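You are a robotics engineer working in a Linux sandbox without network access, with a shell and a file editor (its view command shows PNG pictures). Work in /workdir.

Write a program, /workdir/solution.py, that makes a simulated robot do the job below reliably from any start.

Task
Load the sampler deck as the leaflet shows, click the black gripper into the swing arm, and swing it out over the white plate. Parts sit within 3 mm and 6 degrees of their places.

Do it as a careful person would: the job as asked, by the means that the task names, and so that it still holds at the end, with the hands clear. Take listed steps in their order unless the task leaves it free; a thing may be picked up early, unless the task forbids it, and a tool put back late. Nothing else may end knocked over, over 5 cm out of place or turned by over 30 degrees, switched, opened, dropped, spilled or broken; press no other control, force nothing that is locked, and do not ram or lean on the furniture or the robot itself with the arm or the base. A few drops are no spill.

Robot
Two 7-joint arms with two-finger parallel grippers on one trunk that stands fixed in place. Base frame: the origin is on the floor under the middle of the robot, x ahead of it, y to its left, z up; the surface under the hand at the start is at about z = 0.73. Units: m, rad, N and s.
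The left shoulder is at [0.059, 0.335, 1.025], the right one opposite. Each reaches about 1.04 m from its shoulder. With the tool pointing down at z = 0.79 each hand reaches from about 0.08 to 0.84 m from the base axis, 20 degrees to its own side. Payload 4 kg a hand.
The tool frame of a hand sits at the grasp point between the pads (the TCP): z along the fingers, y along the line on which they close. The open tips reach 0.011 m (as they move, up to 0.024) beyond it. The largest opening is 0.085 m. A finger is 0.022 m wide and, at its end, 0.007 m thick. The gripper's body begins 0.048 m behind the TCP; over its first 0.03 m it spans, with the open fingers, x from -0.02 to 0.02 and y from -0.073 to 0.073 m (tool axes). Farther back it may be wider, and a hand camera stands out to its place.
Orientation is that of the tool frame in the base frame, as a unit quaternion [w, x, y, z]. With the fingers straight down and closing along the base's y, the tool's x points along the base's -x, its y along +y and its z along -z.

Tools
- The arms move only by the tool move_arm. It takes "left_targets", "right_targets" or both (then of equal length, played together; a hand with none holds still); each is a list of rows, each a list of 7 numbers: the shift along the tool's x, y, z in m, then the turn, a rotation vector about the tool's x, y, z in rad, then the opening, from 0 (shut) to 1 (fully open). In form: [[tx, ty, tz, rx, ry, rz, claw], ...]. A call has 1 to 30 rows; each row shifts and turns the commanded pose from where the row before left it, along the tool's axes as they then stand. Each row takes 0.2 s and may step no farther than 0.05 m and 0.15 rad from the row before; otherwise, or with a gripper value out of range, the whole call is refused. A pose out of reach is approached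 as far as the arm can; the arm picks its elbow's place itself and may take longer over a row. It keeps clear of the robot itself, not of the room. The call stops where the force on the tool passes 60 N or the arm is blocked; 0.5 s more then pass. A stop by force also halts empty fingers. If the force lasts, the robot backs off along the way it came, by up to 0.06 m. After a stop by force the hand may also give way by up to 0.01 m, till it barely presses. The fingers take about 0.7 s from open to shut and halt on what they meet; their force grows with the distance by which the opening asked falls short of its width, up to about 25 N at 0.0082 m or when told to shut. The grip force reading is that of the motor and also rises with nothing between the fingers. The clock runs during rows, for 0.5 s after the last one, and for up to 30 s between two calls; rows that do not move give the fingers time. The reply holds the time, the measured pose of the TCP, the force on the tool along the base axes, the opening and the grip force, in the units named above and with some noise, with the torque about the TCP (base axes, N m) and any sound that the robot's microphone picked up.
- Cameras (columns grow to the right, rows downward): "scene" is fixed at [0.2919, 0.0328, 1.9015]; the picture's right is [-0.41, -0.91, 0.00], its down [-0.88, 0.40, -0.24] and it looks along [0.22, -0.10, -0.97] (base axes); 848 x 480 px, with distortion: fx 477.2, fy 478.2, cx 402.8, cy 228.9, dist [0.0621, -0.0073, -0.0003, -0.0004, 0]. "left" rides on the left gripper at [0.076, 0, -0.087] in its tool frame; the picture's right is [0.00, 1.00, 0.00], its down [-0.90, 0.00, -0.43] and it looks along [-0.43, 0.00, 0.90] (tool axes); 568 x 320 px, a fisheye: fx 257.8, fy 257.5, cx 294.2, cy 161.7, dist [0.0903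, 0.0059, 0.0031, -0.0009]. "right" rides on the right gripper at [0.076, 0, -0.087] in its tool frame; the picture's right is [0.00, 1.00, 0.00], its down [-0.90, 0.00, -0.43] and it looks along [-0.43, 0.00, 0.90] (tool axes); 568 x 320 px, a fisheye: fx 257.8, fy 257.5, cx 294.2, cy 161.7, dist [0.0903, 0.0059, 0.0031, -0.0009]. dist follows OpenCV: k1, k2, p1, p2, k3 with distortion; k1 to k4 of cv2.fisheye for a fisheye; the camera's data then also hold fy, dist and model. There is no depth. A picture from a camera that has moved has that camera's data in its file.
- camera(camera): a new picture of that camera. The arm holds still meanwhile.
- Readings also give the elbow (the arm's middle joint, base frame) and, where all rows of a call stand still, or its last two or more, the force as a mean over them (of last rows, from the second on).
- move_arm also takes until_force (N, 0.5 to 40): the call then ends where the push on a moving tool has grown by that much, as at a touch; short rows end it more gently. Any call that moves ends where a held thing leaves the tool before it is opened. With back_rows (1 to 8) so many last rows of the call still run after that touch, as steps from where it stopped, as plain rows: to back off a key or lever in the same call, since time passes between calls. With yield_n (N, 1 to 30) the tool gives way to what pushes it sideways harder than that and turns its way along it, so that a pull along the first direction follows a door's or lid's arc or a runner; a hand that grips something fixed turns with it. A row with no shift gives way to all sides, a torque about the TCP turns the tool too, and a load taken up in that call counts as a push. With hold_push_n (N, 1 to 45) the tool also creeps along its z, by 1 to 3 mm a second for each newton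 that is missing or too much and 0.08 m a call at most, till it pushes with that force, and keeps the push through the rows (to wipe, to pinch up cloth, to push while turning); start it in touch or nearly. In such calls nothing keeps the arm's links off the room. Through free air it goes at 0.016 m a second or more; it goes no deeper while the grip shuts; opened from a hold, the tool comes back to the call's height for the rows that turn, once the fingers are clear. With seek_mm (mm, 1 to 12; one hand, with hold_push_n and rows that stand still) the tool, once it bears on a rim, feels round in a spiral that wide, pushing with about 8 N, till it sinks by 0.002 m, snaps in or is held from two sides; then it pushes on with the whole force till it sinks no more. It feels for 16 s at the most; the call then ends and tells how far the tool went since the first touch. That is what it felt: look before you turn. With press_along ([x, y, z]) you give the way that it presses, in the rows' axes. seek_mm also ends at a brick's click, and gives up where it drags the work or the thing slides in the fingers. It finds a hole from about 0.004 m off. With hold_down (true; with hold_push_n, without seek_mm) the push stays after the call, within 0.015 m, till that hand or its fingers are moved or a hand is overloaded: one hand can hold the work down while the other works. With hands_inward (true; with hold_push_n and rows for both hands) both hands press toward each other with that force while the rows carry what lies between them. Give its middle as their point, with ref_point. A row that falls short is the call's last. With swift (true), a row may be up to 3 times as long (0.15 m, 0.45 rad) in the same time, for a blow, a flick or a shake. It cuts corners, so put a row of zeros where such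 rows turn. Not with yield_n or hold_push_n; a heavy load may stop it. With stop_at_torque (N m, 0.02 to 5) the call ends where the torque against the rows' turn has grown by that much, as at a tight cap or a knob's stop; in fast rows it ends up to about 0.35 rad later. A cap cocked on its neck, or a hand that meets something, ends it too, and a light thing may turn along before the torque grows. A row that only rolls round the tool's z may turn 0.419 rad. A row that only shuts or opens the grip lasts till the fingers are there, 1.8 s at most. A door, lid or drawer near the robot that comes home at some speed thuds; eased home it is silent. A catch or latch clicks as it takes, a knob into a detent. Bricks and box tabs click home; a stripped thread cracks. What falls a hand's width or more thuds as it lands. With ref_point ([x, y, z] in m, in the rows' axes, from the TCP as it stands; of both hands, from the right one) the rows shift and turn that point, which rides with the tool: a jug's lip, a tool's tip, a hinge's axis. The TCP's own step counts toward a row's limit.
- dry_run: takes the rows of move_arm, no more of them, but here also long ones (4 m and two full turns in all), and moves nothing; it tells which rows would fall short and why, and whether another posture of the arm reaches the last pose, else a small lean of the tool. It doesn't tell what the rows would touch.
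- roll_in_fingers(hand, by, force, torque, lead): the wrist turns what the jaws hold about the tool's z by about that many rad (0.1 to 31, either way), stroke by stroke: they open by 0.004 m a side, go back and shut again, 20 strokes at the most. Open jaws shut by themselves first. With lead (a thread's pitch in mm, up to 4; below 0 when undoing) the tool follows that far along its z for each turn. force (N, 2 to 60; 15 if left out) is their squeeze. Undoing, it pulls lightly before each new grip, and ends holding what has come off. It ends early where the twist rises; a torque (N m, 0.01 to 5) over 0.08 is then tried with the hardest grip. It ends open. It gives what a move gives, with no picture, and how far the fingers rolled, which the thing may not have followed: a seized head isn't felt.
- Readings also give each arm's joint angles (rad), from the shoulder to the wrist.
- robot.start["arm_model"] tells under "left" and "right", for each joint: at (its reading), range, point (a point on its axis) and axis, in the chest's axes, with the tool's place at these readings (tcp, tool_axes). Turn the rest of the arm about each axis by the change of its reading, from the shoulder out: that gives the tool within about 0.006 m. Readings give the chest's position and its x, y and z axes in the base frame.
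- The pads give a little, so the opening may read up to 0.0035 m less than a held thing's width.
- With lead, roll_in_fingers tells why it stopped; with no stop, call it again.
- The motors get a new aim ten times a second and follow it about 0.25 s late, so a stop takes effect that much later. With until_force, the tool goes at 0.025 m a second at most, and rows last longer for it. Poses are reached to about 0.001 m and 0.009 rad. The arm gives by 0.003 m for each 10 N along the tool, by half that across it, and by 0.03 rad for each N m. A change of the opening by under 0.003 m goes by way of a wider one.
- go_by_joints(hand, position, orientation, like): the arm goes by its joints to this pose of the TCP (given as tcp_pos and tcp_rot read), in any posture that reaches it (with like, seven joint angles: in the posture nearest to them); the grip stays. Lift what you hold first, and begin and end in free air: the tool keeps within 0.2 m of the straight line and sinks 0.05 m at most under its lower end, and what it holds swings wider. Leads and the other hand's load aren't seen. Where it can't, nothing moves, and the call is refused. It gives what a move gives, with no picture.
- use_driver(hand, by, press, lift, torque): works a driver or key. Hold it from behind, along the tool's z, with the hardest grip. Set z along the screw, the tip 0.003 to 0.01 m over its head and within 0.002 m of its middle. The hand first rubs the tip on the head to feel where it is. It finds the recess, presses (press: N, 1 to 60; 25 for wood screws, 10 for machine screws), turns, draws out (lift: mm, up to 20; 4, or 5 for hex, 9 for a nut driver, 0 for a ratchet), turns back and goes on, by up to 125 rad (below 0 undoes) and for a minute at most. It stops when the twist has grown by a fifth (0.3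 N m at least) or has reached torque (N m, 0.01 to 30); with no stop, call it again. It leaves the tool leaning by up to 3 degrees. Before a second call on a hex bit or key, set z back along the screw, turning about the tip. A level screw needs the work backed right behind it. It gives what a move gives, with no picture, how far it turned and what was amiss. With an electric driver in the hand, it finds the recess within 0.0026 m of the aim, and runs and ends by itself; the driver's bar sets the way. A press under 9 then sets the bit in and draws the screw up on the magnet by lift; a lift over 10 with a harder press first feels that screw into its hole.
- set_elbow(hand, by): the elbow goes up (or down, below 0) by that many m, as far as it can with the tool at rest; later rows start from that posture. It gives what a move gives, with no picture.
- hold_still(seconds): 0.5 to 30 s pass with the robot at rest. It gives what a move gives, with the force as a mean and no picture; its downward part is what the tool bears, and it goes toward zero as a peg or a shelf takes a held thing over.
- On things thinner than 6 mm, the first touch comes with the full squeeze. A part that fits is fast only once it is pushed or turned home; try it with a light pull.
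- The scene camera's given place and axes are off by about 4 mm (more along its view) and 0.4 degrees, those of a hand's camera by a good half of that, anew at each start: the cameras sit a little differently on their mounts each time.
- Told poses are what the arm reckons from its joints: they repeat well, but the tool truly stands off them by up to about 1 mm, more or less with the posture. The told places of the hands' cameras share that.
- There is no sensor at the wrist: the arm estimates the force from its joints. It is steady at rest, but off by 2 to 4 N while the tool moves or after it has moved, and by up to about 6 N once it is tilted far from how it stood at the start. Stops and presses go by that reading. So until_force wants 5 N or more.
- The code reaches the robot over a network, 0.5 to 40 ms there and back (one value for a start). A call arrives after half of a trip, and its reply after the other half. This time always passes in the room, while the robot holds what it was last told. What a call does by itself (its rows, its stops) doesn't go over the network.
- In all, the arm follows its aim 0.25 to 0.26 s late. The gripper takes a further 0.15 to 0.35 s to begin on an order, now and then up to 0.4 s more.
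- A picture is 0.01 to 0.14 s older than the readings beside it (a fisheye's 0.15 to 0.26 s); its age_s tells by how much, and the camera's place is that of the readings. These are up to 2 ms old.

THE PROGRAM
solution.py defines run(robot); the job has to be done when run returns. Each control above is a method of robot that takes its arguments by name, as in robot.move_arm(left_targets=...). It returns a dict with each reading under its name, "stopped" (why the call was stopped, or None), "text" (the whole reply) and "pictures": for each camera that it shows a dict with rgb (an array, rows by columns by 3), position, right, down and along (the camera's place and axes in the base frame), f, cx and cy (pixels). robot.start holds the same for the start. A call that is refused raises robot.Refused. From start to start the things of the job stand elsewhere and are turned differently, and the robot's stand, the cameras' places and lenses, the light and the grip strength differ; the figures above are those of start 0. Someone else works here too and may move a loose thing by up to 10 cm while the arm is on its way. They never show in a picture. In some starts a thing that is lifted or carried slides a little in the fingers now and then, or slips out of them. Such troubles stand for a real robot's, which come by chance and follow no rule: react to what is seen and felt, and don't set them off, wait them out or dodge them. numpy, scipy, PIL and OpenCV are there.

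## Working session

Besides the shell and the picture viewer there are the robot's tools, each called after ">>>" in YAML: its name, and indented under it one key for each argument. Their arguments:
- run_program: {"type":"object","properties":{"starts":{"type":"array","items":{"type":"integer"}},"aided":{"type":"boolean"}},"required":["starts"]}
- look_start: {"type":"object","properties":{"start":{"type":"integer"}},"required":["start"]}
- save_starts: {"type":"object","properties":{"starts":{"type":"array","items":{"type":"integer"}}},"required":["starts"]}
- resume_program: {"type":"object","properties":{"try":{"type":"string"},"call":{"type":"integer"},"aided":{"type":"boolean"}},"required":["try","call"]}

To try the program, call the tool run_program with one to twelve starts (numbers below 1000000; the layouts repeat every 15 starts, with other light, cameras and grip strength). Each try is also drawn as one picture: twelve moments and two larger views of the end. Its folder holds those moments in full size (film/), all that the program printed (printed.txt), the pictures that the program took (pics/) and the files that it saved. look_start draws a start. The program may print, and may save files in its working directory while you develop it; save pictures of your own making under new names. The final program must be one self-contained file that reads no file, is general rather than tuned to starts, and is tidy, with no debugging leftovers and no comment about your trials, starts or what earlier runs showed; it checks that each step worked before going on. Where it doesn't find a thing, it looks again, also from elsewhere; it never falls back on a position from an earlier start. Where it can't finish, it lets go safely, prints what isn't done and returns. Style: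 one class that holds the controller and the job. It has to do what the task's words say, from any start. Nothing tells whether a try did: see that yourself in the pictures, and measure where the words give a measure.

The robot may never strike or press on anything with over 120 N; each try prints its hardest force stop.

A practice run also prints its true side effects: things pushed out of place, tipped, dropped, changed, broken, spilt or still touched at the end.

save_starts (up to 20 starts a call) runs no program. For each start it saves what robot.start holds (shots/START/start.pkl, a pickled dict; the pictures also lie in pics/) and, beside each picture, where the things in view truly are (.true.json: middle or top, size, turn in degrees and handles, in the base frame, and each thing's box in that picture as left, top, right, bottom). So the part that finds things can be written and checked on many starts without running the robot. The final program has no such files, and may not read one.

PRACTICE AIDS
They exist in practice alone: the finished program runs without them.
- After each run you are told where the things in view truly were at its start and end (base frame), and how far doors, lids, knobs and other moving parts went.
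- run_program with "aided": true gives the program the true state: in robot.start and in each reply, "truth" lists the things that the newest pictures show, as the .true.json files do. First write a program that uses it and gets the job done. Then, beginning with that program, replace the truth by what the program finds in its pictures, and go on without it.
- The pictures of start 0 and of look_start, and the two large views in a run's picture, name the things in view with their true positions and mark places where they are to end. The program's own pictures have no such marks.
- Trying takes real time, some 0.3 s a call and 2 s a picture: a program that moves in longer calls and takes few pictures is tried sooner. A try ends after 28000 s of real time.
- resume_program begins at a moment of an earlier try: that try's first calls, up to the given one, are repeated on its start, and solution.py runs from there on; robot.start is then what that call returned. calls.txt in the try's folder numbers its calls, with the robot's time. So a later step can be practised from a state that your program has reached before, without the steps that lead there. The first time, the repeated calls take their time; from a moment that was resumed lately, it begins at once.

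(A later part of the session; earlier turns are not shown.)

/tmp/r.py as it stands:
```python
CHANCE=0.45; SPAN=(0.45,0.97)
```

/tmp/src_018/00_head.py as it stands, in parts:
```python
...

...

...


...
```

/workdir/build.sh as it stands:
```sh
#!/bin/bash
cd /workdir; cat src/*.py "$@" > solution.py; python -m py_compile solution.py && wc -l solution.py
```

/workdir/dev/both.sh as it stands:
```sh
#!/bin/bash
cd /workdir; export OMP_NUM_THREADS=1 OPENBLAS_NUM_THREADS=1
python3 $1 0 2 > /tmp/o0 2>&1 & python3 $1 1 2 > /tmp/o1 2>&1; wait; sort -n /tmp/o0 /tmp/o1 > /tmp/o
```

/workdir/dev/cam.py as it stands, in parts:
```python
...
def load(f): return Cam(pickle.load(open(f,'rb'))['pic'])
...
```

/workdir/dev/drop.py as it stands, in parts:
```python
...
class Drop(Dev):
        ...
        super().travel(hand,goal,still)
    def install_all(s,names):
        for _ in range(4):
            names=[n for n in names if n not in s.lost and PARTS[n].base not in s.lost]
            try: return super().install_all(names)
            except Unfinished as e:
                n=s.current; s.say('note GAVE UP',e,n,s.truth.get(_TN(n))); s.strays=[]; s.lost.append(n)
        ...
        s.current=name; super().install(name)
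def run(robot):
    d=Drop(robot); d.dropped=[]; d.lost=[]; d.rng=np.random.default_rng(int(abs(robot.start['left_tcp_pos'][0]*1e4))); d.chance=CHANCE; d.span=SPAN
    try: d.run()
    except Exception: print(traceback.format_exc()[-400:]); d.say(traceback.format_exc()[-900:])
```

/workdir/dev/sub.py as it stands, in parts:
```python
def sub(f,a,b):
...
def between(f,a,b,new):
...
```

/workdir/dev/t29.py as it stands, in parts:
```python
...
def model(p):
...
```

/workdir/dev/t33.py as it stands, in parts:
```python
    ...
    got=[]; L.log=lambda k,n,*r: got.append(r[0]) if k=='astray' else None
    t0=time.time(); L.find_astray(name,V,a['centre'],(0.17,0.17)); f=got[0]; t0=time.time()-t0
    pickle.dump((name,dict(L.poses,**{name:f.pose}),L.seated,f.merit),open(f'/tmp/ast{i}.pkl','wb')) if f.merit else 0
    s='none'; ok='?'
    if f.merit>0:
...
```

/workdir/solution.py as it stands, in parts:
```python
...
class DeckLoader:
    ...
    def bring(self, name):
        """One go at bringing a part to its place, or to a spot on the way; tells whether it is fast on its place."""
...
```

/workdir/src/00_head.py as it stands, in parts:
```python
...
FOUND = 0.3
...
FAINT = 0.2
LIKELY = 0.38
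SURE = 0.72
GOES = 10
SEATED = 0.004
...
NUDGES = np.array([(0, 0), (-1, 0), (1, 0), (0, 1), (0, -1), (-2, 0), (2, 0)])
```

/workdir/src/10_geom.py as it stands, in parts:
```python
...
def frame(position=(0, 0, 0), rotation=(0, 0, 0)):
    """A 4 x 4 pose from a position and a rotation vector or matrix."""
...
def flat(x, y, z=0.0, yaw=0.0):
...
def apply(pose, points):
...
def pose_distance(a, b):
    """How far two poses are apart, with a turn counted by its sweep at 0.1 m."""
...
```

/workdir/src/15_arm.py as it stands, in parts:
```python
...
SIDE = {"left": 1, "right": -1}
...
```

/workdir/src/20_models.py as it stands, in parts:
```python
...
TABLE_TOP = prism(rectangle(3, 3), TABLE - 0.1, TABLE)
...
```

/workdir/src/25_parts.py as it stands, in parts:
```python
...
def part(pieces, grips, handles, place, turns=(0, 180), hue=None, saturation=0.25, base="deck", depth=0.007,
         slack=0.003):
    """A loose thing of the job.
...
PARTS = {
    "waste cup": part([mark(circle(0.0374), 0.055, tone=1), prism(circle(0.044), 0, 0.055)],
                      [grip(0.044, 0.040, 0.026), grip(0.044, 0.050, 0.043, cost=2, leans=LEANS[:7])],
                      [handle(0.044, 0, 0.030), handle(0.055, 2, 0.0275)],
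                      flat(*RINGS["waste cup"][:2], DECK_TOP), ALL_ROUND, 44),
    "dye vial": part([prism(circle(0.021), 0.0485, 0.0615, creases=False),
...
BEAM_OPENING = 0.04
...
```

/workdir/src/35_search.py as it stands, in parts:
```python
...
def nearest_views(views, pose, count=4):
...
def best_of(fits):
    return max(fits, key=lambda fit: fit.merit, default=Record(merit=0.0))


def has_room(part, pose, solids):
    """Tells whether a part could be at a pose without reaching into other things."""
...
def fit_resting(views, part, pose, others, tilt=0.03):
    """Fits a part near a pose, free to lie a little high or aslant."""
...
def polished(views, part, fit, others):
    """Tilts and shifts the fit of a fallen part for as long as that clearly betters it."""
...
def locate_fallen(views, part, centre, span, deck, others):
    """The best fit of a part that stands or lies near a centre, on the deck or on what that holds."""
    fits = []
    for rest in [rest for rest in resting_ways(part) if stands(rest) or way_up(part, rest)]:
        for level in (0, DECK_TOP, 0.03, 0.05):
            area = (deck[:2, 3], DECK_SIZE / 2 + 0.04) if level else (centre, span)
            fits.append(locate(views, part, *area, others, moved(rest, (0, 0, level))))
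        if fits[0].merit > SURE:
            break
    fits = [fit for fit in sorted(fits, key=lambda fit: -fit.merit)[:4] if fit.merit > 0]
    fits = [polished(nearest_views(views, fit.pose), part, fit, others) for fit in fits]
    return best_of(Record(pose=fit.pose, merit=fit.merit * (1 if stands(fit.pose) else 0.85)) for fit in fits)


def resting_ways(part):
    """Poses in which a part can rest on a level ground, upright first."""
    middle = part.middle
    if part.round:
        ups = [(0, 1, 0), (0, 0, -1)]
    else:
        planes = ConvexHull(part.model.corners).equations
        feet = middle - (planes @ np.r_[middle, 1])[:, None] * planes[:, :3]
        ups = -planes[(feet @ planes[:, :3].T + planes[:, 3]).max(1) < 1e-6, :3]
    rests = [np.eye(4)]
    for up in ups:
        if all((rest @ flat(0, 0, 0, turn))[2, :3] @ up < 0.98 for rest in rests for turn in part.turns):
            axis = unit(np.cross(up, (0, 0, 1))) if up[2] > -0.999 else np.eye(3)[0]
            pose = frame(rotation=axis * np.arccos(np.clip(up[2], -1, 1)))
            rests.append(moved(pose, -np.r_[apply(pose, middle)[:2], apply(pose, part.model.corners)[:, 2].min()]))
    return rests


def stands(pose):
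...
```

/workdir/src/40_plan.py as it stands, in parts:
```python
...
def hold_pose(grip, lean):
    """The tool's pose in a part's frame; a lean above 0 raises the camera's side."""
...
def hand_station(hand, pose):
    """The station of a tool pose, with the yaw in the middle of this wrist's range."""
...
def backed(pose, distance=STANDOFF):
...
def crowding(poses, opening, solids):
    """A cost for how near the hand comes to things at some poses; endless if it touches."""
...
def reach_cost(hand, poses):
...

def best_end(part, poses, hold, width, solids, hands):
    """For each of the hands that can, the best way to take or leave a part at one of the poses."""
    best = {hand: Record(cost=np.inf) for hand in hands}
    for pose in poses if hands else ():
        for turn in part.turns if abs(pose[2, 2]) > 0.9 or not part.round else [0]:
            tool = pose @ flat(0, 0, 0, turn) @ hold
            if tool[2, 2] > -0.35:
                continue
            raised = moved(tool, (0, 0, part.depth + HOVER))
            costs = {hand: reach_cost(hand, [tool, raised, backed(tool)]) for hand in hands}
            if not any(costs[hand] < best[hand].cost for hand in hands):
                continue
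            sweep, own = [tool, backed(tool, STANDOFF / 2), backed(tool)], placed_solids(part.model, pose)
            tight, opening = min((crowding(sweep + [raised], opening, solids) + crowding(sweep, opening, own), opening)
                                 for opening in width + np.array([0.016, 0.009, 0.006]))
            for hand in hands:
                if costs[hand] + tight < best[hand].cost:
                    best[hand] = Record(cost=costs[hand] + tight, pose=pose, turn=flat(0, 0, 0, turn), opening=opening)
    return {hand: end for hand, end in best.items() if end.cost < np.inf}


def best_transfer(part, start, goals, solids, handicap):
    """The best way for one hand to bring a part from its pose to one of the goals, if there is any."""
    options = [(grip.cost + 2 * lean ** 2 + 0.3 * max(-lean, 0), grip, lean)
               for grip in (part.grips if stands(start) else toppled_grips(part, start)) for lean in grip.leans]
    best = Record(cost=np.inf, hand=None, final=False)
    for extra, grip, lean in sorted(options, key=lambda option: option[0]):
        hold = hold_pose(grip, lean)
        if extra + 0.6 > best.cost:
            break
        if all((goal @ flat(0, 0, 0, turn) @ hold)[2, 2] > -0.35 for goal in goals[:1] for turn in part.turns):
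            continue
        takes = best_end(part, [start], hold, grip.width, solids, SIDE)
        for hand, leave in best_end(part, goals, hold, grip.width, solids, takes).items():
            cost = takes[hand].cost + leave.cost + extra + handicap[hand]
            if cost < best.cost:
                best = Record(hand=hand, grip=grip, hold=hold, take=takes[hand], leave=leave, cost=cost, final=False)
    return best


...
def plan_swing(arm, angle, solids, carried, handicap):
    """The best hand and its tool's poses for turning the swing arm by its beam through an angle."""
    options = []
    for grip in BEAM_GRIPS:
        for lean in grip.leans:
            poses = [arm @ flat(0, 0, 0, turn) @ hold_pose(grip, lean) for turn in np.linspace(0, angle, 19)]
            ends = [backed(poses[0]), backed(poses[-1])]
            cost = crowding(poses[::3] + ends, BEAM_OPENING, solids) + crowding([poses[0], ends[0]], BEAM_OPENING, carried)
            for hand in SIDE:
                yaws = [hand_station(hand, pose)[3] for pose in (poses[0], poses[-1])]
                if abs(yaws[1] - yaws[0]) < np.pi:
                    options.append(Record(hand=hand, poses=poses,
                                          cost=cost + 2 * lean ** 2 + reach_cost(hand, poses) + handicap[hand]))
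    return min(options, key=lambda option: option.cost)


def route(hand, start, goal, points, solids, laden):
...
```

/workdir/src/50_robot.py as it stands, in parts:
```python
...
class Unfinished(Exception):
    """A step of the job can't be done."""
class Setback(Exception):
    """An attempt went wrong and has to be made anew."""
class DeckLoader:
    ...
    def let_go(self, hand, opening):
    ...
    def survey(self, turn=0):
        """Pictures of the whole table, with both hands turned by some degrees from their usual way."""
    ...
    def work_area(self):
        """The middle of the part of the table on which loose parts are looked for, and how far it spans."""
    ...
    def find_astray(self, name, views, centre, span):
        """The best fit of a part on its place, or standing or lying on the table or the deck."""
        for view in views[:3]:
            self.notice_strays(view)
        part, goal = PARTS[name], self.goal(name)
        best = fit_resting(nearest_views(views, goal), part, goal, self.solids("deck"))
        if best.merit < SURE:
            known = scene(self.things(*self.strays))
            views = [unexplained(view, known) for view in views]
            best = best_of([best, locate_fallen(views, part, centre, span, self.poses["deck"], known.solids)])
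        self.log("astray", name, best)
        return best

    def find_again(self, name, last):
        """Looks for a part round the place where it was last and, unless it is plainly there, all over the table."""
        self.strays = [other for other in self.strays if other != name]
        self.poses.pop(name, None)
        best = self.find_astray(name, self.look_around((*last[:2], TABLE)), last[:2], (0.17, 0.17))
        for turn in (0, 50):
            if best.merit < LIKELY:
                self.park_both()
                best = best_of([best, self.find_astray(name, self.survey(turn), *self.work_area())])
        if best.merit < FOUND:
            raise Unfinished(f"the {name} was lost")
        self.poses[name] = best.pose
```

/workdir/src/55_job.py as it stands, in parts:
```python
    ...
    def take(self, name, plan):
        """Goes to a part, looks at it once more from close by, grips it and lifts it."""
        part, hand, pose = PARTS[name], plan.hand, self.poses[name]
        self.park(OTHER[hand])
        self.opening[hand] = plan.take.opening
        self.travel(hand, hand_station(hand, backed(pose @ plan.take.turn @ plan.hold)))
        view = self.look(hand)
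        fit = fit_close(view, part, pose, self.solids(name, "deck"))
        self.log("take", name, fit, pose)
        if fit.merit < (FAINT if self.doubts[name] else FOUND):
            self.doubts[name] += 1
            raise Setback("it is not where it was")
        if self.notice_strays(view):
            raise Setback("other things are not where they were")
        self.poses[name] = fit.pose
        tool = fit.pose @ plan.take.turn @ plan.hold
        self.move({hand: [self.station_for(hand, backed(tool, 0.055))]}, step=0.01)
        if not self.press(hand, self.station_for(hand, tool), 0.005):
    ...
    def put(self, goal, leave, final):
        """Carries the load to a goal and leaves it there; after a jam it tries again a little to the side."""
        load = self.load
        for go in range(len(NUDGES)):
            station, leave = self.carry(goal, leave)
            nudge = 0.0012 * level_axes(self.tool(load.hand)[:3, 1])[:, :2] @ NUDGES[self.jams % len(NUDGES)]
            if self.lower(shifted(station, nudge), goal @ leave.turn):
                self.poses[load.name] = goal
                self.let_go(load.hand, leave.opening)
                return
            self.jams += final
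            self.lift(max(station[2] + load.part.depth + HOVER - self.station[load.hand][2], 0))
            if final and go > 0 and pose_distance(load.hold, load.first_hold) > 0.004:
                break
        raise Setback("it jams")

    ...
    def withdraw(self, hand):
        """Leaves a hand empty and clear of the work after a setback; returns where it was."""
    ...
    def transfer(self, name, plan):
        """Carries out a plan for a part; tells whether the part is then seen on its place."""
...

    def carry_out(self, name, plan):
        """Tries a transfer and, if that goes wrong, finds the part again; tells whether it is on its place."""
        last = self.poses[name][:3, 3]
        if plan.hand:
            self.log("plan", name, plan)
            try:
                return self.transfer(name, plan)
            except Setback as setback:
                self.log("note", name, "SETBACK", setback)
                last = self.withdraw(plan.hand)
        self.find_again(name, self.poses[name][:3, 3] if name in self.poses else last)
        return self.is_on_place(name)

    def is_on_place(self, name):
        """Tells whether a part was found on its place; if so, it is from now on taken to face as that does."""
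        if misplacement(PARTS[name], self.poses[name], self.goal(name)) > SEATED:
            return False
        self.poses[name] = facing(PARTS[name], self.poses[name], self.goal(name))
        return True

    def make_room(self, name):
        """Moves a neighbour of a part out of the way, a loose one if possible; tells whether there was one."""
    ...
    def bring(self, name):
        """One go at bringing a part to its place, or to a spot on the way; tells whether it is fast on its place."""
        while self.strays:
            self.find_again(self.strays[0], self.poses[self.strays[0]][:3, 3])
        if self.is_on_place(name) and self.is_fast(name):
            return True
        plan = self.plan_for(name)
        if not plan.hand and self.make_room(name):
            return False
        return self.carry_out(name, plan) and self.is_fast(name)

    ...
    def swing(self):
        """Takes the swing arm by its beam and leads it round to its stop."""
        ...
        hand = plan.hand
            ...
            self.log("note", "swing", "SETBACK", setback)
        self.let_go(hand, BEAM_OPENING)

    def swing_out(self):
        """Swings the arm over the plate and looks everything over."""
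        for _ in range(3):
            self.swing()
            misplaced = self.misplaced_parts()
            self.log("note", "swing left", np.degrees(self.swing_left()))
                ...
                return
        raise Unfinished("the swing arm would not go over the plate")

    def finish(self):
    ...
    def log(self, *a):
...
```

```bash
cd /workdir && python3 - <<'E'
exec(open('dev/sub.py').read())
S='src/35_search.py'; R='src/50_robot.py'
sub(S,'''default=Record(merit=0.0))
''','''default=NOTHING)


def likeliest(fits):
    """The fit for which most edges speak, counted by how far its merit is above chance; upright ones are favoured."""
    return max(fits, key=lambda fit: (fit.merit - FOUND) * fit.count * (1.1 if stands(fit.pose) else 1), default=NOTHING)
''')
between(S,'''    fits = [fit for fit in sorted(fits, key=lambda fit: -fit.merit)[:4]''','''def resting_ways''','''    middle = part.core.mean(0)
    turn_over = frame(middle, (np.pi, 0, 0)) @ frame(-middle)
    refined = []
    for fit in sorted((fit for fit in fits if fit.count), key=lambda fit: -fit.merit * fit.count ** 0.3)[:4]:
        near = nearest_views(views, fit.pose)
        fit = polished(near, part, fit, others)
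        refined += [fit, fit_resting(near, part, fit.pose @ turn_over, others)] if part.handles else [fit]
    DUMP.append(refined)
    return likeliest(fit for fit in refined if fit.merit > FOUND and has_room(part, fit.pose, [*others, TABLE_TOP]))


''')
sub(R,'''best = best_of([best, locate_fallen(views, part, centre, span, self.poses["deck"], known.solids)])''','''best = likeliest([best, locate_fallen(views, part, centre, span, self.poses["deck"], known.solids)])''')
sub(R,'''best = best_of([best, self.find_astray(name, self.survey(turn), *self.work_area())])''','''best = likeliest([best, self.find_astray(name, self.survey(turn), *self.work_area())])''')
open('src/00_head.py','a').write('NOTHING = Record(pose=np.eye(4), merit=0.0, count=0)\nDUMP = []\n')
s=open('dev/t33.py').read()
s=s.replace("    t0=time.time(); L.find","    DUMP.clear(); t0=time.time(); L.find").replace("    s='none'; ok='?'","    pickle.dump((name,t,[vars(x) for x in (DUMP[0] if DUMP else [])],vars(f)),open(f'/tmp/cand{i}.pkl','wb'))\n    s='none'; ok='?'")
open('dev/t33.py','w').write(s)
E
cp /tmp/o /tmp/o_prev 2>/dev/null; time dev/both.sh dev/t33.py; grep -c ' ok ' /tmp/o; grep -v ' ok ' /tmp/o
```

```text
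111
17 02963 80 black gripper WRONG m 0.38 tilt  63 true  90 err 651 14s 
25 03161 33 dye vial ? m 0.61 tilt  89 [ 0.537 -0.09   0.756] 6s 
26 03161 40 green tube ? m 0.67 tilt   0 [ 0.715 -0.074  0.762] 6s 
27 03161 74 orange trough ? m 0.74 tilt  84 [ 0.513 -0.046  0.762] 8s 
28 03161 78 orange trough ? m 0.79 tilt  83 [ 0.526 -0.044  0.761] 8s 
29 03161 81 orange trough ? m 0.83 tilt  83 [ 0.526 -0.044  0.761] 8s 
30 03161 84 orange trough ? m 0.72 tilt  84 [ 0.526 -0.044  0.761] 8s 
31 03161 87 orange trough ? m 0.74 tilt  96 [ 0.526 -0.044  0.761] 8s 
32 03161 90 orange trough ? m 0.70 tilt  84 [ 0.526 -0.044  0.761] 8s 
33 03161 93 orange trough ? m 0.79 tilt  83 [ 0.526 -0.044  0.761] 8s 
34 03161 99 orange trough ? m 0.72 tilt  83 [ 0.526 -0.044  0.762] 7s 
35 03161 104 tip rack ? m 0.77 tilt   0 [0.555 0.147 0.776] 9s 
36 03161 123 tip rack ? m 0.53 tilt  90 [0.494 0.284 0.78 ] 7s 
37 03161 133 purple tube ? m 0.69 tilt  89 [0.689 0.123 0.739] 7s 
38 03161 166 yellow tube ? m 0.63 tilt  76 [0.668 0.182 0.746] 7s 
39 03161 199 assay plate ? m 0.80 tilt 175 [ 0.479 -0.307  0.749] 6s ['plate cover']
40 03161 202 plate cover ? m 0.48 tilt   0 [ 0.428 -0.357  0.74 ] 2s 
41 03161 220 plate cover ? m 0.58 tilt   0 [ 0.625 -0.263  0.74 ] 2s 
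44 03162 72 green tube ? none 6s 
72 03167 182 tip rack WRONG m 0.51 tilt  91 true  90 err 15 8s 
91 03361 59 orange trough WRONG m 0.50 tilt 177 true  44 err 2 8s 
103 03362 345 red tube ? none 7s 
108 03364 87 tip rack WRONG m 0.36 tilt   5 true  24 err 8 8s 
126 03367 94 orange trough WRONG m 0.68 tilt  85 true  93 err 2 7s 
real	7m12.162s
user	13m36.825s
sys	0m15.017s
```

```bash
cd /workdir && cat > dev/t36.py <<'E'
exec(open('/workdir/dev/lib.py').read())
for i in map(int,sys.argv[1:]):
    name,t,C,f=pickle.load(open(f'/tmp/cand{i}.pkl','rb')); print(i,name,t and t['tilt'])
    for x in C:
        c=PARTS[name].model.corners; c=apply(x['pose'],(c.min(0)+c.max(0))/2); tilt=np.degrees(np.arccos(np.clip(x['pose'][2,2],-1,1)))
        if x['merit']>0.3: print('    m %.2f n %4d ev %5.1f tilt %3.0f'%(x['merit'],x['count'],(x['merit']-.3)*x['count'],tilt),np.round((c-(t['centre'] if t else 0))*1000),np.round(x['pose'][:3,2],1))
E
python3 dev/t36.py 72 126 31 39 17 125 120 116; python3 dev/t33.py = 72 126 31 39 124 125 >/dev/null
```

```text
72 tip rack 90
    m 0.41 n  793 ev  87.2 tilt  90 [-2. -1. -1.] [ 1. -0. -0.]
    m 0.51 n  445 ev  95.1 tilt  91 [-15.  -1.  -0.] [-1.  0. -0.]
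126 orange trough 93
    m 0.80 n  215 ev 107.5 tilt  96 [ 0. -1.  1.] [-0.4  0.9 -0.1]
    m 0.68 n  378 ev 143.2 tilt  85 [ 0. -1.  1.] [ 0.4 -0.9  0.1]
    m 0.80 n  215 ev 107.3 tilt  96 [ 0. -1.  1.] [-0.4  0.9 -0.1]
    m 0.68 n  378 ev 143.1 tilt  85 [ 0. -1.  1.] [ 0.4 -0.9  0.1]
    m 0.37 n  204 ev  15.0 tilt 167 [ 3. -5.  4.] [-0.  -0.2 -1. ]
    m 0.40 n  211 ev  21.8 tilt 167 [ 4. -5.  6.] [-0.  -0.2 -1. ]
31 orange trough None
    m 0.46 n  206 ev  32.4 tilt 170 [527. -47. 766.] [-0.  -0.2 -1. ]
    m 0.82 n  198 ev 103.7 tilt  83 [526. -44. 761.] [-0.1  1.   0.1]
    m 0.74 n  239 ev 104.6 tilt  96 [526. -44. 761.] [ 0.1 -1.  -0.1]
    m 0.46 n  110 ev  17.8 tilt 176 [525. -38. 755.] [-0.1  0.  -1. ]
39 assay plate None
    m 0.80 n  347 ev 171.9 tilt 175 [ 479. -307.  749.] [-0.1 -0.1 -1. ]
    m 0.42 n  141 ev  17.5 tilt 172 [545. -60. 782.] [-0.1  0.1 -1. ]
    m 0.46 n  257 ev  41.7 tilt  94 [ 601. -425.  757.] [ 0.  -1.  -0.1]
    m 0.80 n  347 ev 171.9 tilt 175 [ 479. -307.  749.] [-0.1 -0.1 -1. ]
17 black gripper 90
    m 0.38 n  192 ev  16.2 tilt  63 [-137.  635.   39.] [0.  0.9 0.5]
125 blue trough 90
    m 0.60 n  302 ev  89.5 tilt  91 [-1. -1. -1.] [-0.4  0.9 -0. ]
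    m 0.66 n  364 ev 131.4 tilt  88 [-1. -1. -0.] [ 0.4 -0.9  0. ]
    m 0.39 n  284 ev  26.7 tilt  89 [17.  7.  3.] [-0.4  0.9  0. ]
    m 0.42 n  342 ev  39.4 tilt  88 [15.  7.  2.] [ 0.4 -0.9  0. ]
    m 0.55 n  239 ev  59.8 tilt 171 [-2.  4. -7.] [ 0.1 -0.1 -1. ]
120 waste cup 0
    m 0.76 n  246 ev 113.2 tilt   0 [-2. -0.  0.] [0. 0. 1.]
    m 0.75 n  145 ev  65.3 tilt 179 [-2. -0.  1.] [-0.  0. -1.]
    m 0.76 n  246 ev 112.0 tilt   0 [-2. -0.  0.] [0. 0. 1.]
    m 0.75 n  146 ev  65.8 tilt 179 [-2. -0.  1.] [-0.  0. -1.]
116 black gripper 90
    m 0.65 n  805 ev 282.9 tilt  90 [ 0.  1. -0.] [1.  0.3 0. ]
    m 0.31 n  670 ev   3.6 tilt  62 [ 10.   3. -15.] [0.9 0.2 0.5]
```

View /workdir/v/a.png

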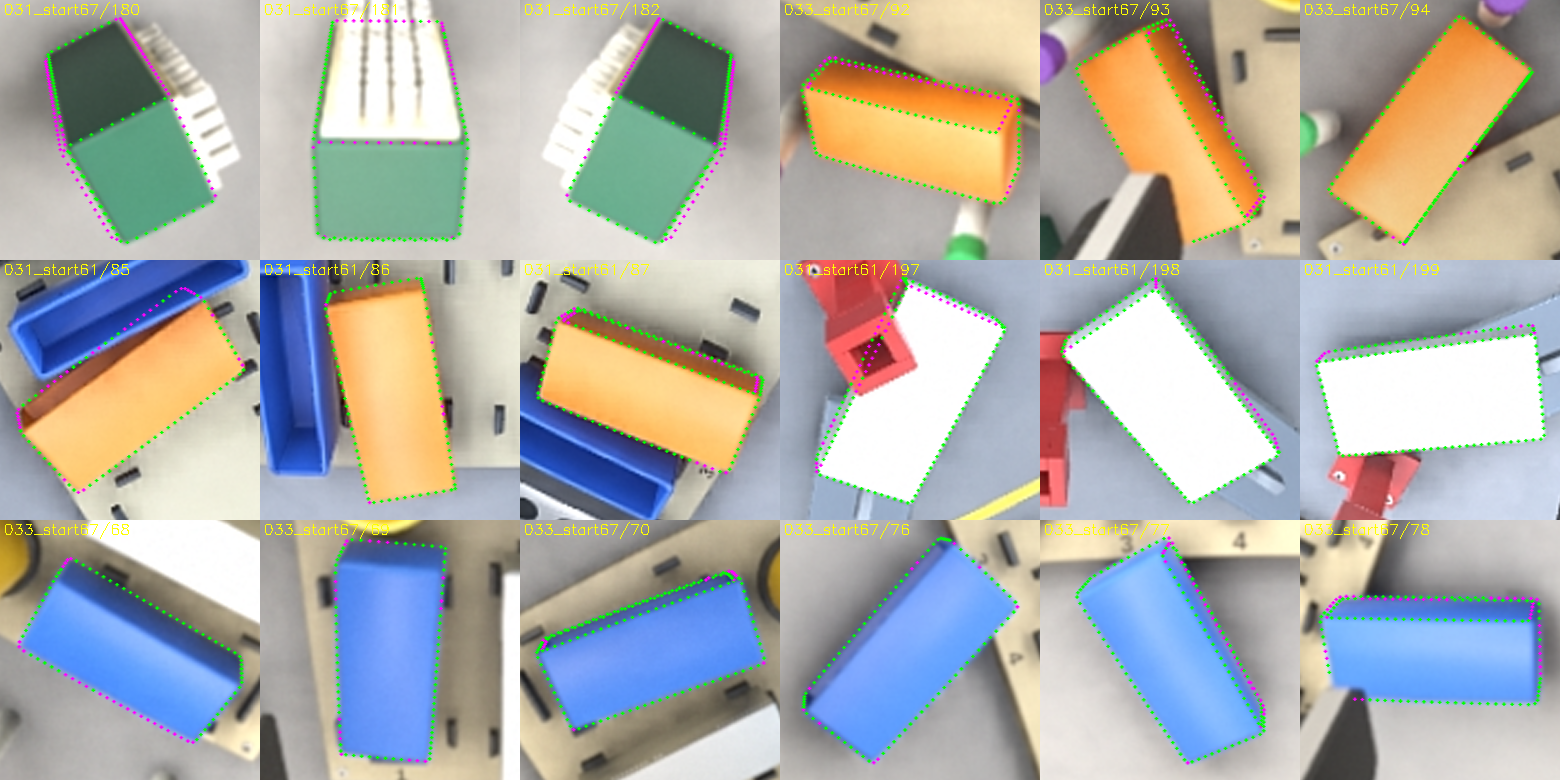

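```bash
cd /workdir && python3 - <<'E'
import pickle,numpy as np
rows=[]; false=[]
exec(open('/workdir/dev/lib.py').read())
for i in range(135):
    name,t,C,f=pickle.load(open(f'/tmp/cand{i}.pkl','rb'))
    if f['count']: rows.append(((f['merit']-.3)*f['count'],f['merit'],f['count'],i,name))
    for x in C:
        if x['merit']>0.3 and np.linalg.norm((x['pose']-f['pose'])[:2,3])>0.12: false.append(((x['merit']-.3)*x['count'],x['merit'],x['count'],i,name))
for r in sorted(rows)[:12]: print('%.0f %.2f %d %d %s'%r)
print('false'); 
for r in sorted(false)[::-1][:12]: print('%.0f %.2f %d %d %s'%r)
E
grep -n handicap src/*.py | cut -c1-170
```

```text
16 0.38 192 17 black gripper
20 0.47 120 55 dye vial
21 0.47 124 63 dye vial
30 0.51 143 49 dye vial
30 0.51 147 122 dye vial
31 0.57 116 51 green tube
32 0.39 369 13 plate cover
33 0.57 125 62 dye vial
37 0.39 396 84 plate cover
39 0.57 145 114 dye vial
42 0.41 396 16 plate cover
43 0.42 348 20 plate cover
false
42 0.46 257 39 assay plate
33 0.35 651 96 black gripper
31 0.54 130 108 tip rack
27 0.82 51 50 tip rack
24 0.63 75 109 tip rack
23 0.47 141 6 tube block
20 0.43 149 22 black gripper
18 0.54 77 69 green tube
18 0.62 55 119 yellow tube
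17 0.42 141 39 assay plate
14 0.38 167 0 tube block
14 0.57 51 93 tip rack
src/40_plan.py:74:def best_transfer(part, start, goals, solids, handicap):
src/40_plan.py:87:            cost = takes[hand].cost + leave.cost + extra + handicap[hand]
src/40_plan.py:109:def plan_transfer(part, start, goal, deck, solids, handicap):
src/40_plan.py:112:    best = best_transfer(part, start, [goal], room, handicap)
src/40_plan.py:117:        first = best_transfer(part, start, [spot], room, handicap)
src/40_plan.py:119:            first.cost += 1 + max(best_transfer(part, spot, [goal], room, handicap).cost - 4, 0)
src/40_plan.py:139:def plan_raising(part, start, deck, solids, handicap):
src/40_plan.py:144:        plan = best_transfer(part, start, spots[index], room, handicap)
src/40_plan.py:148:            if best_transfer(part, pose, spots[index + 1][:16], room, handicap).hand:
src/40_plan.py:149:                plan = best_transfer(part, start, [pose], room, handicap)
src/40_plan.py:155:def plan_press(pose, solids, handicap):
src/40_plan.py:162:            options += [Record(hand=hand, tool=pose @ hold, cost=end.cost + 4 * lean ** 2 + handicap[hand])
src/40_plan.py:167:def plan_swing(arm, angle, solids, carried, handicap):
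src/40_plan.py:179:                                          cost=cost + 2 * lean ** 2 + reach_cost(hand, poses) + handicap[hand]))
src/50_robot.py:23:        self.handicap = {hand: 0.0 for hand in SIDE}
src/50_robot.py:85:            self.handicap[hand] += 1
src/55_job.py:103:        plan = plan_press(self.poses["black gripper"], self.solids("black gripper"), self.handicap)
src/55_job.py:189:            return plan_raising(part, start, deck, solids, self.handicap)
src/55_job.py:192:            return best_transfer(part, start, spots, solids + [TABLE_TOP], self.handicap)
src/55_job.py:193:        return plan_transfer(part, start, self.goal(name), deck, solids, self.handicap)
src/55_job.py:244:        self.handicap, self.jams = {hand: 0.0 for hand in SIDE}, 0
src/55_job.py:282:        plan = plan_swing(arm, angle - 0.015, self.solids("swing arm", "black gripper"), carried, self.handicap)
```

```bash
cd /workdir && python3 - <<'E'
exec(open('dev/sub.py').read())
import re
S='src/35_search.py'; R='src/50_robot.py'; P='src/40_plan.py'; J='src/55_job.py'; H='src/00_head.py'
sub(S,'    DUMP.append(refined)\n',''); sub(H,'DUMP = []\n',''); sub(H,'GOES = 10','GOES = 12')
s=open('dev/t33.py').read().replace('DUMP.clear(); ','').replace("[vars(x) for x in (DUMP[0] if DUMP else [])]","[]"); open('dev/t33.py','w').write(s)
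sub(P,'leave.cost + extra + handicap[hand]','leave.cost + extra + HC(failures, hand, hold)')
sub(P,'4 * lean ** 2 + handicap[hand]','4 * lean ** 2 + HC(failures, hand, hold)')
between(P,'''            poses = [arm @ flat(0, 0, 0, turn) @ hold_pose(grip, lean)''','''    return min(options, key=lambda option: option.cost)

''','''            hold = hold_pose(grip, lean)
            poses = [arm @ flat(0, 0, 0, turn) @ hold for turn in np.linspace(0, angle, 19)]
            ends = [backed(poses[0]), backed(poses[-1])]
            cost = (crowding(poses[::3] + ends, BEAM_OPENING, solids) + crowding([poses[0], ends[0]], BEAM_OPENING, carried)
                    + 2 * lean ** 2)
            for hand in SIDE:
                if abs(hand_station(hand, poses[-1])[3] - hand_station(hand, poses[0])[3]) < np.pi:
                    options.append(Record(hand=hand, hold=hold, poses=poses,
                                          cost=cost + reach_cost(hand, poses) + HC(failures, hand, hold)))
''')
s=open(P).read().replace('handicap','failures').replace('HC(','handicap('); open(P,'w').write(s)
sub(P,'''def best_end(''','''def handicap(failures, hand, hold):
    """A cost for using a hand, or its very hold, again after plans with it have failed."""
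    return sum(1 + (pose_distance(hold, plan.hold) < 0.025) for plan in failures if plan.hand == hand)


def best_end(''')
sub(R,'''        self.handicap = {hand: 0.0 for hand in SIDE}\n''','''        self.failures = []\n''')
sub(R,'''            self.handicap[hand] += 1\n''','')
sub(R,'''            if best.merit < LIKELY:
''','''            if best.merit < LIKELY or (turn == 0 and len(self.failures) > 1):
''')
sub(J,'''        self.handicap, self.jams = {hand: 0.0 for hand in SIDE}, 0''','''        self.failures, self.jams = [], 0''')
s=open(J).read().replace('self.handicap','self.failures'); open(J,'w').write(s)
sub(J,'(FAINT if self.doubts[name] else FOUND)','(FAINT if self.doubts[name] or not stands(pose) else FOUND)')
sub(J,'for go in range(len(NUDGES)):','for go in range(len(NUDGES) if final else 2):')
between(J,'''    def carry_out(''','''    def is_on_place''','''    def carry_out(self, name, plan):
        """Tries a transfer; if it fails or stands a part up, finds that anew. Tells whether it is on its place."""
        start = self.poses[name]
        last = start[:3, 3]
        try:
            if not plan.hand:
                raise Setback("it can't be gripped")
            self.log("plan", name, plan)
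            placed = self.transfer(name, plan)
            if stands(start) or not stands(plan.leave.pose):
                return placed
        except Setback as setback:
            self.log("note", name, "SETBACK", setback)
            self.failures.append(plan)
            if plan.hand:
                last = self.withdraw(plan.hand)
        self.find_again(name, self.poses[name][:3, 3] if name in self.poses else last)
        return self.is_on_place(name)

''')
sub(J,'''        if not plan.hand and self.make_room(name):''','''        hemmed_in = not plan.hand and any(not failure.hand for failure in self.failures)
        if hemmed_in and self.make_room(name):''')
sub(J,'''        self.let_go(hand, BEAM_OPENING)

''','''        self.let_go(hand, BEAM_OPENING)
        return plan

''')
sub(J,'''        for _ in range(3):
            self.swing()
''','''        self.failures = []
        for _ in range(3):
            plan = self.swing()
''')
sub(J,'''                return
        raise Unfinished("the swing arm would not''','''                return
            self.failures.append(plan)
        raise Unfinished("the swing arm would not''')
E
grep -n "handicap\|failures" src/*.py | wc -l; grep -ln handicap dev/*.py; sed -n '/def swing(self)/,/def finish/p' src/55_job.py
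```

```text
28
dev/sol_015.py
dev/sol_017.py
dev/sol_018.py
dev/sol_021.py
dev/sol_032.py
dev/t25.py
dev/t34.py
    def swing(self):
        """Takes the swing arm by its beam and leads it round to its stop."""
        arm, angle = self.poses["swing arm"], self.swing_left()
        carried = scene([(MODELS[name], self.poses[name]) for name in ("swing arm", "black gripper")]).solids
        plan = plan_swing(arm, angle - 0.015, self.solids("swing arm", "black gripper"), carried, self.failures)
        if plan.cost == np.inf:
            raise Unfinished("the swing arm can't be gripped")
        hand = plan.hand
        self.log("note", "swing", plan.cost, hand)
        try:
            self.park(OTHER[hand])
            self.opening[hand] = BEAM_OPENING
            self.travel(hand, within_reach(hand, hand_station(hand, backed(plan.poses[0]))))
            back = inverse(self.register(self.look(hand)))
            stations = [hand_station(hand, back @ pose) for pose in plan.poses]
            if not self.press(hand, stations[0], 0.005):
                raise Setback("the fingers met something")
            self.set_fingers(hand, 0)
            self.log("grip", "swing")
            if abs(self.reply[hand + "_opening"] - BEAM_GRIPS[0].width) < 0.004:
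                self.move({hand: stations[1:]}, 2, until_force=25)
                self.log("grip", "swing")
                self.poses["swing arm"] = self.tool(hand) @ inverse(back @ plan.poses[0]) @ arm
                self.poses["black gripper"] = self.goal("black gripper")
        except Setback as setback:
            self.log("note", "swing", "SETBACK", setback)
        self.let_go(hand, BEAM_OPENING)
        return plan

    def swing_out(self):
        """Swings the arm over the plate and looks everything over."""
        self.failures = []
        for _ in range(3):
            plan = self.swing()
            misplaced = self.misplaced_parts()
            self.log("note", "swing left", np.degrees(self.swing_left()))
            if misplaced:
                self.unseat(misplaced)
                raise Unfinished("parts have left their places")
            if abs(self.swing_left()) < AT_STOP:
                return
            self.failures.append(plan)
        raise Unfinished("the swing arm would not go over the plate")

    def finish(self):
```

```bash
cd /workdir && python3 - <<'E'
s=open('dev/drop.py').read()
i=s.index('    def install_all'); j=s.index('def run(robot)')
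s=s[:i]+'''    def bring(s,name):
        if s.calls>800: raise Unfinished('practice call limit')
        return super().bring(name)
'''+s[j:]
open('dev/drop.py','w').write(s)
E
echo "CHANCE=0.4; SPAN=(0.3,0.95)" > /tmp/r.py; ./build.sh dev/hooks.py dev/drop.py /tmp/r.py; python3 -m pyflakes solution.py 2>&1 | head
```

```text
1868 solution.py
python3.13: No module named pyflakes
```

>>> run_program:
  starts: [61,62,64,67,63,65]
  aided: true

```text
start 61: the program ran to its end; ended at 1610 s after 685 calls; force stops 0; side effects: none; picture: runs/034_start61/film.png
truly, at the start (base frame, m): tip rack middle [0.568, 0.345, 0.757], turned -164.0 degrees; tube block middle [0.638, 0.2, 0.745], turned 90.0 degrees; blue trough middle [0.66, 0.336, 0.751], turned -174.0 degrees; orange trough middle [0.391, 0.046, 0.751], turned 6.0 degrees; assay plate middle [0.667, -0.288, 0.739], turned -89.0 degrees; plate cover middle [0.428, -0.356, 0.741], turned 142.0 degrees; dye vial middle [0.445, -0.114, 0.761], turned 0.0 degrees; waste cup middle [0.785, -0.314, 0.757], turned -101.0 degrees; red cryo tube middle [0.732, 0.382, 0.762], turned 159.0 degrees; yellow cryo tube middle [0.829, 0.223, 0.762], turned -14.0 degrees; green cryo tube middle [0.716, -0.073, 0.762], turned 163.0 degrees; purple cryo tube middle [0.716, 0.091, 0.762], turned -14.0 degrees; plate gripper middle [0.349, -0.14, 0.782], turned -140.0 degrees; swing arm middle [0.655, -0.15, 0.849], turned to 0.0 degrees (shut 0.0, open 90.0); deck leaflet middle [0.848, -0.023, 0.863], turned -90.0 degrees; roller middle [0.495, -0.451, 0.742], turned -90.0 degrees
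truly, at the end (base frame, m): tip rack middle [0.545, 0.125, 0.769], turned -90.0 degrees; tube block middle [0.545, 0.056, 0.757], turned 90.0 degrees; blue trough middle [0.545, 0.0, 0.763], turned -90.0 degrees; orange trough middle [0.545, -0.052, 0.763], turned 90.0 degrees; assay plate middle [0.545, -0.125, 0.751], turned 90.0 degrees; plate cover middle [0.545, -0.125, 0.763], turned -90.0 degrees; dye vial middle [0.648, 0.03, 0.773], turned -9.0 degrees; waste cup middle [0.647, 0.115, 0.77], turned -71.0 degrees; red cryo tube middle [0.505, 0.056, 0.778], turned 92.0 degrees; yellow cryo tube middle [0.532, 0.055, 0.778], turned 30.0 degrees; green cryo tube middle [0.558, 0.056, 0.778], turned 33.0 degrees; purple cryo tube middle [0.586, 0.056, 0.778], turned -64.0 degrees; plate gripper middle [0.56, -0.125, 0.832], turned 0.0 degrees; green fitting middle [0.398, 0.58, 0.736], turned 0.0 degrees; blue fitting middle [0.361, 0.568, 0.736], turned 0.0 degrees; roller middle [0.495, -0.535, 0.742], turned -90.0 degrees
truly, parts that move: swing arm turns from 0 (shut) to 90 (open) degrees: 0 at the start, 0 to 90 on the way, 90 at the end
The deck is loaded and the gripper is swung out over the plate.

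start 62: the program ran to its end; ended at 1332 s after 618 calls; force stops 0; side effects: none; picture: runs/034_start62/film.png
truly, at the start (base frame, m): tip rack middle [0.372, -0.026, 0.757], turned -58.0 degrees; tube block middle [0.45, 0.284, 0.745], turned -14.0 degrees; blue trough middle [0.624, 0.201, 0.751], turned 94.0 degrees; orange trough middle [0.359, 0.107, 0.751], turned 99.0 degrees; assay plate middle [0.569, -0.402, 0.739], turned -155.0 degrees; plate cover middle [0.717, -0.366, 0.741], turned 117.0 degrees; dye vial middle [0.601, -0.27, 0.761], turned -124.0 degrees; waste cup middle [0.878, -0.356, 0.757], turned -150.0 degrees; red cryo tube middle [0.619, 0.263, 0.762], turned -170.0 degrees; yellow cryo tube middle [0.669, 0.288, 0.762], turned 115.0 degrees; green cryo tube middle [0.797, 0.355, 0.762], turned -89.0 degrees; purple cryo tube middle [0.447, 0.149, 0.762], turned 66.0 degrees; plate gripper middle [0.468, -0.243, 0.782], turned -142.0 degrees; swing arm middle [0.655, -0.2, 0.849], turned to 0.0 degrees (shut 0.0, open 90.0); roller middle [0.495, -0.501, 0.742], turned -90.0 degrees; deck leaflet middle [0.844, -0.068, 0.863], turned -90.0 degrees
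truly, at the end (base frame, m): tip rack middle [0.545, 0.075, 0.769], turned -90.0 degrees; tube block middle [0.545, 0.006, 0.757], turned 90.0 degrees; blue trough middle [0.545, -0.05, 0.763], turned -90.0 degrees; orange trough middle [0.545, -0.102, 0.763], turned 90.0 degrees; assay plate middle [0.545, -0.175, 0.751], turned -90.0 degrees; plate cover middle [0.545, -0.176, 0.763], turned 90.0 degrees; dye vial middle [0.647, -0.02, 0.773], turned -153.0 degrees; waste cup middle [0.647, 0.064, 0.77], turned -26.0 degrees; red cryo tube middle [0.504, 0.006, 0.778], turned -65.0 degrees; yellow cryo tube middle [0.532, 0.006, 0.778], turned 115.0 degrees; green cryo tube middle [0.558, 0.005, 0.778], turned 102.0 degrees; purple cryo tube middle [0.586, 0.006, 0.778], turned -27.0 degrees; plate gripper middle [0.56, -0.175, 0.832], turned 0.0 degrees; green fitting middle [0.398, 0.53, 0.736], turned 0.0 degrees; blue fitting middle [0.361, 0.518, 0.736], turned 0.0 degrees; roller middle [0.495, -0.543, 0.742], turned -90.0 degrees
truly, parts that move: swing arm turns from 0 (shut) to 90 (open) degrees: 0 at the start, 0 to 90 on the way, 90 at the end
The deck is loaded and the gripper is swung out over the plate.

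start 64: the program ran to its end; ended at 1011 s after 442 calls; force stops 0; side effects: none; picture: runs/034_start64/film.png
truly, at the start (base frame, m): tip rack middle [0.595, 0.398, 0.757], turned 5.0 degrees; tube block middle [0.439, 0.052, 0.745], turned 104.0 degrees; blue trough middle [0.762, 0.142, 0.751], turned -171.0 degrees; orange trough middle [0.451, 0.257, 0.751], turned -169.0 degrees; assay plate middle [0.723, -0.375, 0.739], turned -148.0 degrees; plate cover middle [0.672, -0.258, 0.741], turned -85.0 degrees; dye vial middle [0.597, -0.333, 0.761], turned 6.0 degrees; waste cup middle [0.831, -0.305, 0.757], turned 79.0 degrees; red cryo tube middle [0.64, 0.207, 0.762], turned -97.0 degrees; yellow cryo tube middle [0.722, 0.388, 0.762], turned 88.0 degrees; green cryo tube middle [0.669, 0.333, 0.762], turned -142.0 degrees; purple cryo tube middle [0.882, 0.225, 0.762], turned -64.0 degrees; plate gripper middle [0.493, -0.353, 0.782], turned -146.0 degrees; swing arm middle [0.705, -0.15, 0.849], turned to 0.0 degrees (shut 0.0, open 90.0); cryo tube stand middle [0.79, 0.275, 0.742], turned -90.0 degrees; blue fitting middle [0.411, 0.568, 0.736], turned 0.0 degrees
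truly, at the end (base frame, m): tip rack middle [0.595, 0.125, 0.769], turned -90.0 degrees; tube block middle [0.595, 0.056, 0.757], turned 90.0 degrees; blue trough middle [0.595, 0.0, 0.763], turned -90.0 degrees; orange trough middle [0.595, -0.052, 0.763], turned -90.0 degrees; assay plate middle [0.595, -0.125, 0.751], turned 90.0 degrees; plate cover middle [0.594, -0.125, 0.763], turned -89.0 degrees; dye vial middle [0.697, 0.03, 0.773], turned -8.0 degrees; waste cup middle [0.698, 0.115, 0.77], turned 174.0 degrees; red cryo tube middle [0.556, 0.056, 0.778], turned -101.0 degrees; yellow cryo tube middle [0.582, 0.057, 0.778], turned 28.0 degrees; green cryo tube middle [0.609, 0.057, 0.778], turned -37.0 degrees; purple cryo tube middle [0.636, 0.056, 0.778], turned -108.0 degrees; plate gripper middle [0.61, -0.125, 0.832], turned 0.0 degrees; blue fitting middle [0.411, 0.568, 0.736], turned 0.0 degrees; green fitting middle [0.448, 0.58, 0.736], turned 0.0 degrees; yellow fitting middle [0.374, 0.58, 0.736], turned 0.0 degrees
truly, parts that move: swing arm turns from 0 (shut) to 90 (open) degrees: 0 at the start, 0 to 90 on the way, 90 at the end
The deck is loaded and the gripper is swung out over the plate.

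start 67: the program ran to its end; ended at 1208 s after 551 calls; force stops 0; side effects: none; picture: runs/034_start67/film.png
truly, at the start (base frame, m): tip rack middle [0.455, 0.331, 0.757], turned -176.0 degrees; tube block middle [0.432, 0.156, 0.745], turned -11.0 degrees; blue trough middle [0.606, 0.302, 0.751], turned -99.0 degrees; orange trough middle [0.621, 0.399, 0.751], turned 117.0 degrees; assay plate middle [0.35, -0.29, 0.739], turned -45.0 degrees; plate cover middle [0.631, -0.243, 0.741], turned -85.0 degrees; dye vial middle [0.682, -0.407, 0.761], turned -31.0 degrees; waste cup middle [0.603, -0.401, 0.757], turned 96.0 degrees; red cryo tube middle [0.714, 0.127, 0.762], turned -174.0 degrees; yellow cryo tube middle [0.65, 0.214, 0.762], turned -110.0 degrees; green cryo tube middle [0.504, 0.215, 0.762], turned -125.0 degrees; purple cryo tube middle [0.605, 0.225, 0.762], turned 42.0 degrees; plate gripper middle [0.775, -0.324, 0.782], turned -151.0 degrees; swing arm middle [0.655, -0.15, 0.849], turned to 0.0 degrees (shut 0.0, open 90.0); roller middle [0.495, -0.451, 0.742], turned -90.0 degrees
truly, at the end (base frame, m): tip rack middle [0.545, 0.125, 0.769], turned -90.0 degrees; tube block middle [0.545, 0.056, 0.757], turned -90.0 degrees; blue trough middle [0.545, 0.0, 0.763], turned -90.0 degrees; orange trough middle [0.545, -0.052, 0.763], turned 90.0 degrees; assay plate middle [0.545, -0.125, 0.751], turned 90.0 degrees; plate cover middle [0.545, -0.125, 0.763], turned -91.0 degrees; dye vial middle [0.646, 0.03, 0.773], turned -60.0 degrees; waste cup middle [0.648, 0.115, 0.77], turned 48.0 degrees; red cryo tube middle [0.505, 0.056, 0.778], turned -174.0 degrees; yellow cryo tube middle [0.531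, 0.057, 0.778], turned -35.0 degrees; green cryo tube middle [0.559, 0.057, 0.778], turned -125.0 degrees; purple cryo tube middle [0.586, 0.057, 0.778], turned 143.0 degrees; plate gripper middle [0.56, -0.125, 0.832], turned 0.0 degrees; green fitting middle [0.398, 0.58, 0.736], turned 0.0 degrees; blue fitting middle [0.361, 0.568, 0.736], turned 0.0 degrees; roller middle [0.495, -0.535, 0.742], turned -90.0 degrees
truly, parts that move: swing arm turns from 0 (shut) to 90 (open) degrees: 0 at the start, 0 to 90 on the way, 90 at the end
The deck is loaded and the gripper is swung out over the plate.

start 63: the program ran to its end; ended at 1383 s after 661 calls; force stops 0; side effects: none; picture: runs/034_start63/film.png
truly, at the start (base frame, m): tip rack middle [0.593, 0.283, 0.757], turned 85.0 degrees; tube block middle [0.65, 0.162, 0.745], turned 85.0 degrees; blue trough middle [0.429, 0.201, 0.751], turned 178.0 degrees; orange trough middle [0.699, 0.284, 0.751], turned -148.0 degrees; assay plate middle [0.632, -0.296, 0.739], turned -106.0 degrees; plate cover middle [0.822, -0.362, 0.741], turned -64.0 degrees; dye vial middle [0.645, -0.416, 0.761], turned -13.0 degrees; waste cup middle [0.836, -0.457, 0.757], turned 95.0 degrees; red cryo tube middle [0.457, 0.34, 0.762], turned 52.0 degrees; yellow cryo tube middle [0.93, 0.173, 0.762], turned -180.0 degrees; green cryo tube middle [0.435, 0.094, 0.762], turned 50.0 degrees; purple cryo tube middle [0.51, 0.319, 0.762], turned 100.0 degrees; plate gripper middle [0.428, -0.053, 0.782], turned -101.0 degrees; swing arm middle [0.705, -0.2, 0.849], turned to 0.0 degrees (shut 0.0, open 90.0); green fitting middle [0.448, 0.53, 0.736], turned 0.0 degrees; blue fitting middle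 [0.411, 0.518, 0.736], turned 0.0 degrees
truly, at the end (base frame, m): tip rack middle [0.595, 0.075, 0.769], turned 90.0 degrees; tube block middle [0.595, 0.006, 0.757], turned 90.0 degrees; blue trough middle [0.595, -0.05, 0.763], turned -90.0 degrees; orange trough middle [0.595, -0.102, 0.763], turned 90.0 degrees; assay plate middle [0.595, -0.175, 0.751], turned 90.0 degrees; plate cover middle [0.595, -0.175, 0.763], turned -90.0 degrees; dye vial middle [0.697, -0.02, 0.773], turned 19.0 degrees; waste cup middle [0.697, 0.065, 0.77], turned 140.0 degrees; red cryo tube middle [0.554, 0.006, 0.778], turned 172.0 degrees; yellow cryo tube middle [0.581, 0.007, 0.778], turned -135.0 degrees; green cryo tube middle [0.608, 0.006, 0.778], turned 110.0 degrees; purple cryo tube middle [0.636, 0.006, 0.778], turned 54.0 degrees; plate gripper middle [0.537, -0.238, 0.802], turned 178.0 degrees; blue fitting middle [0.411, 0.518, 0.736], turned 0.0 degrees; yellow fitting middle [0.374, 0.53, 0.736], turned 0.0 degrees; green fitting middle [0.448, 0.53, 0.736], turned 0.0 degrees
truly, parts that move: swing arm turns from 0 (shut) to 90 (open) degrees: 0 at the start, 0 to 0 on the way, 0 at the end
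Stopped: the black gripper was lost. Not done: black gripper, swinging the arm out.

start 65: the program ran to its end; ended at 1595 s after 731 calls; force stops 0; side effects: none; picture: runs/034_start65/film.png
truly, at the start (base frame, m): tip rack middle [0.329, 0.205, 0.757], turned -30.0 degrees; tube block middle [0.557, 0.386, 0.745], turned 80.0 degrees; blue trough middle [0.646, 0.537, 0.751], turned -68.0 degrees; orange trough middle [0.669, 0.384, 0.751], turned -32.0 degrees; assay plate middle [0.85, -0.166, 0.739], turned 113.0 degrees; plate cover middle [0.55, -0.148, 0.741], turned -70.0 degrees; dye vial middle [0.799, -0.273, 0.761], turned 116.0 degrees; waste cup middle [0.674, -0.073, 0.757], turned -152.0 degrees; red cryo tube middle [0.796, 0.443, 0.762], turned 164.0 degrees; yellow cryo tube middle [0.714, 0.248, 0.762], turned -15.0 degrees; green cryo tube middle [0.722, 0.082, 0.762], turned 169.0 degrees; purple cryo tube middle [0.791, 0.574, 0.762], turned -152.0 degrees; plate gripper middle [0.346, 0.085, 0.782], turned 137.0 degrees; swing arm middle [0.655, 0.0, 0.849], turned to 0.0 degrees (shut 0.0, open 90.0); roller middle [0.495, -0.301, 0.742], turned -90.0 degrees
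truly, at the end (base frame, m): tip rack middle [0.545, 0.275, 0.769], turned 90.0 degrees; tube block middle [0.545, 0.207, 0.757], turned 90.0 degrees; blue trough middle [0.545, 0.15, 0.763], turned -90.0 degrees; orange trough middle [0.545, 0.098, 0.763], turned -90.0 degrees; assay plate middle [0.545, 0.025, 0.751], turned -90.0 degrees; plate cover middle [0.546, 0.025, 0.763], turned 90.0 degrees; dye vial middle [0.647, 0.18, 0.773], turned -168.0 degrees; waste cup middle [0.647, 0.265, 0.769], turned 175.0 degrees; red cryo tube middle [0.505, 0.207, 0.778], turned 150.0 degrees; yellow cryo tube middle [0.531, 0.207, 0.778], turned 0.0 degrees; green cryo tube middle [0.557, 0.207, 0.778], turned 169.0 degrees; purple cryo tube middle [0.585, 0.207, 0.778], turned 5.0 degrees; plate gripper middle [0.56, 0.025, 0.832], turned 0.0 degrees; rotor disc middle [0.525, -0.66, 0.739], turned -90.0 degrees; blue fitting middle [0.361, 0.718, 0.736], turned 0.0 degrees; green fitting middle [0.398, 0.73, 0.736], turned 0.0 degrees
truly, parts that move: swing arm turns from 0 (shut) to 90 (open) degrees: 0 at the start, 0 to 90 on the way, 90 at the end
The deck is loaded and the gripper is swung out over the plate.
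```

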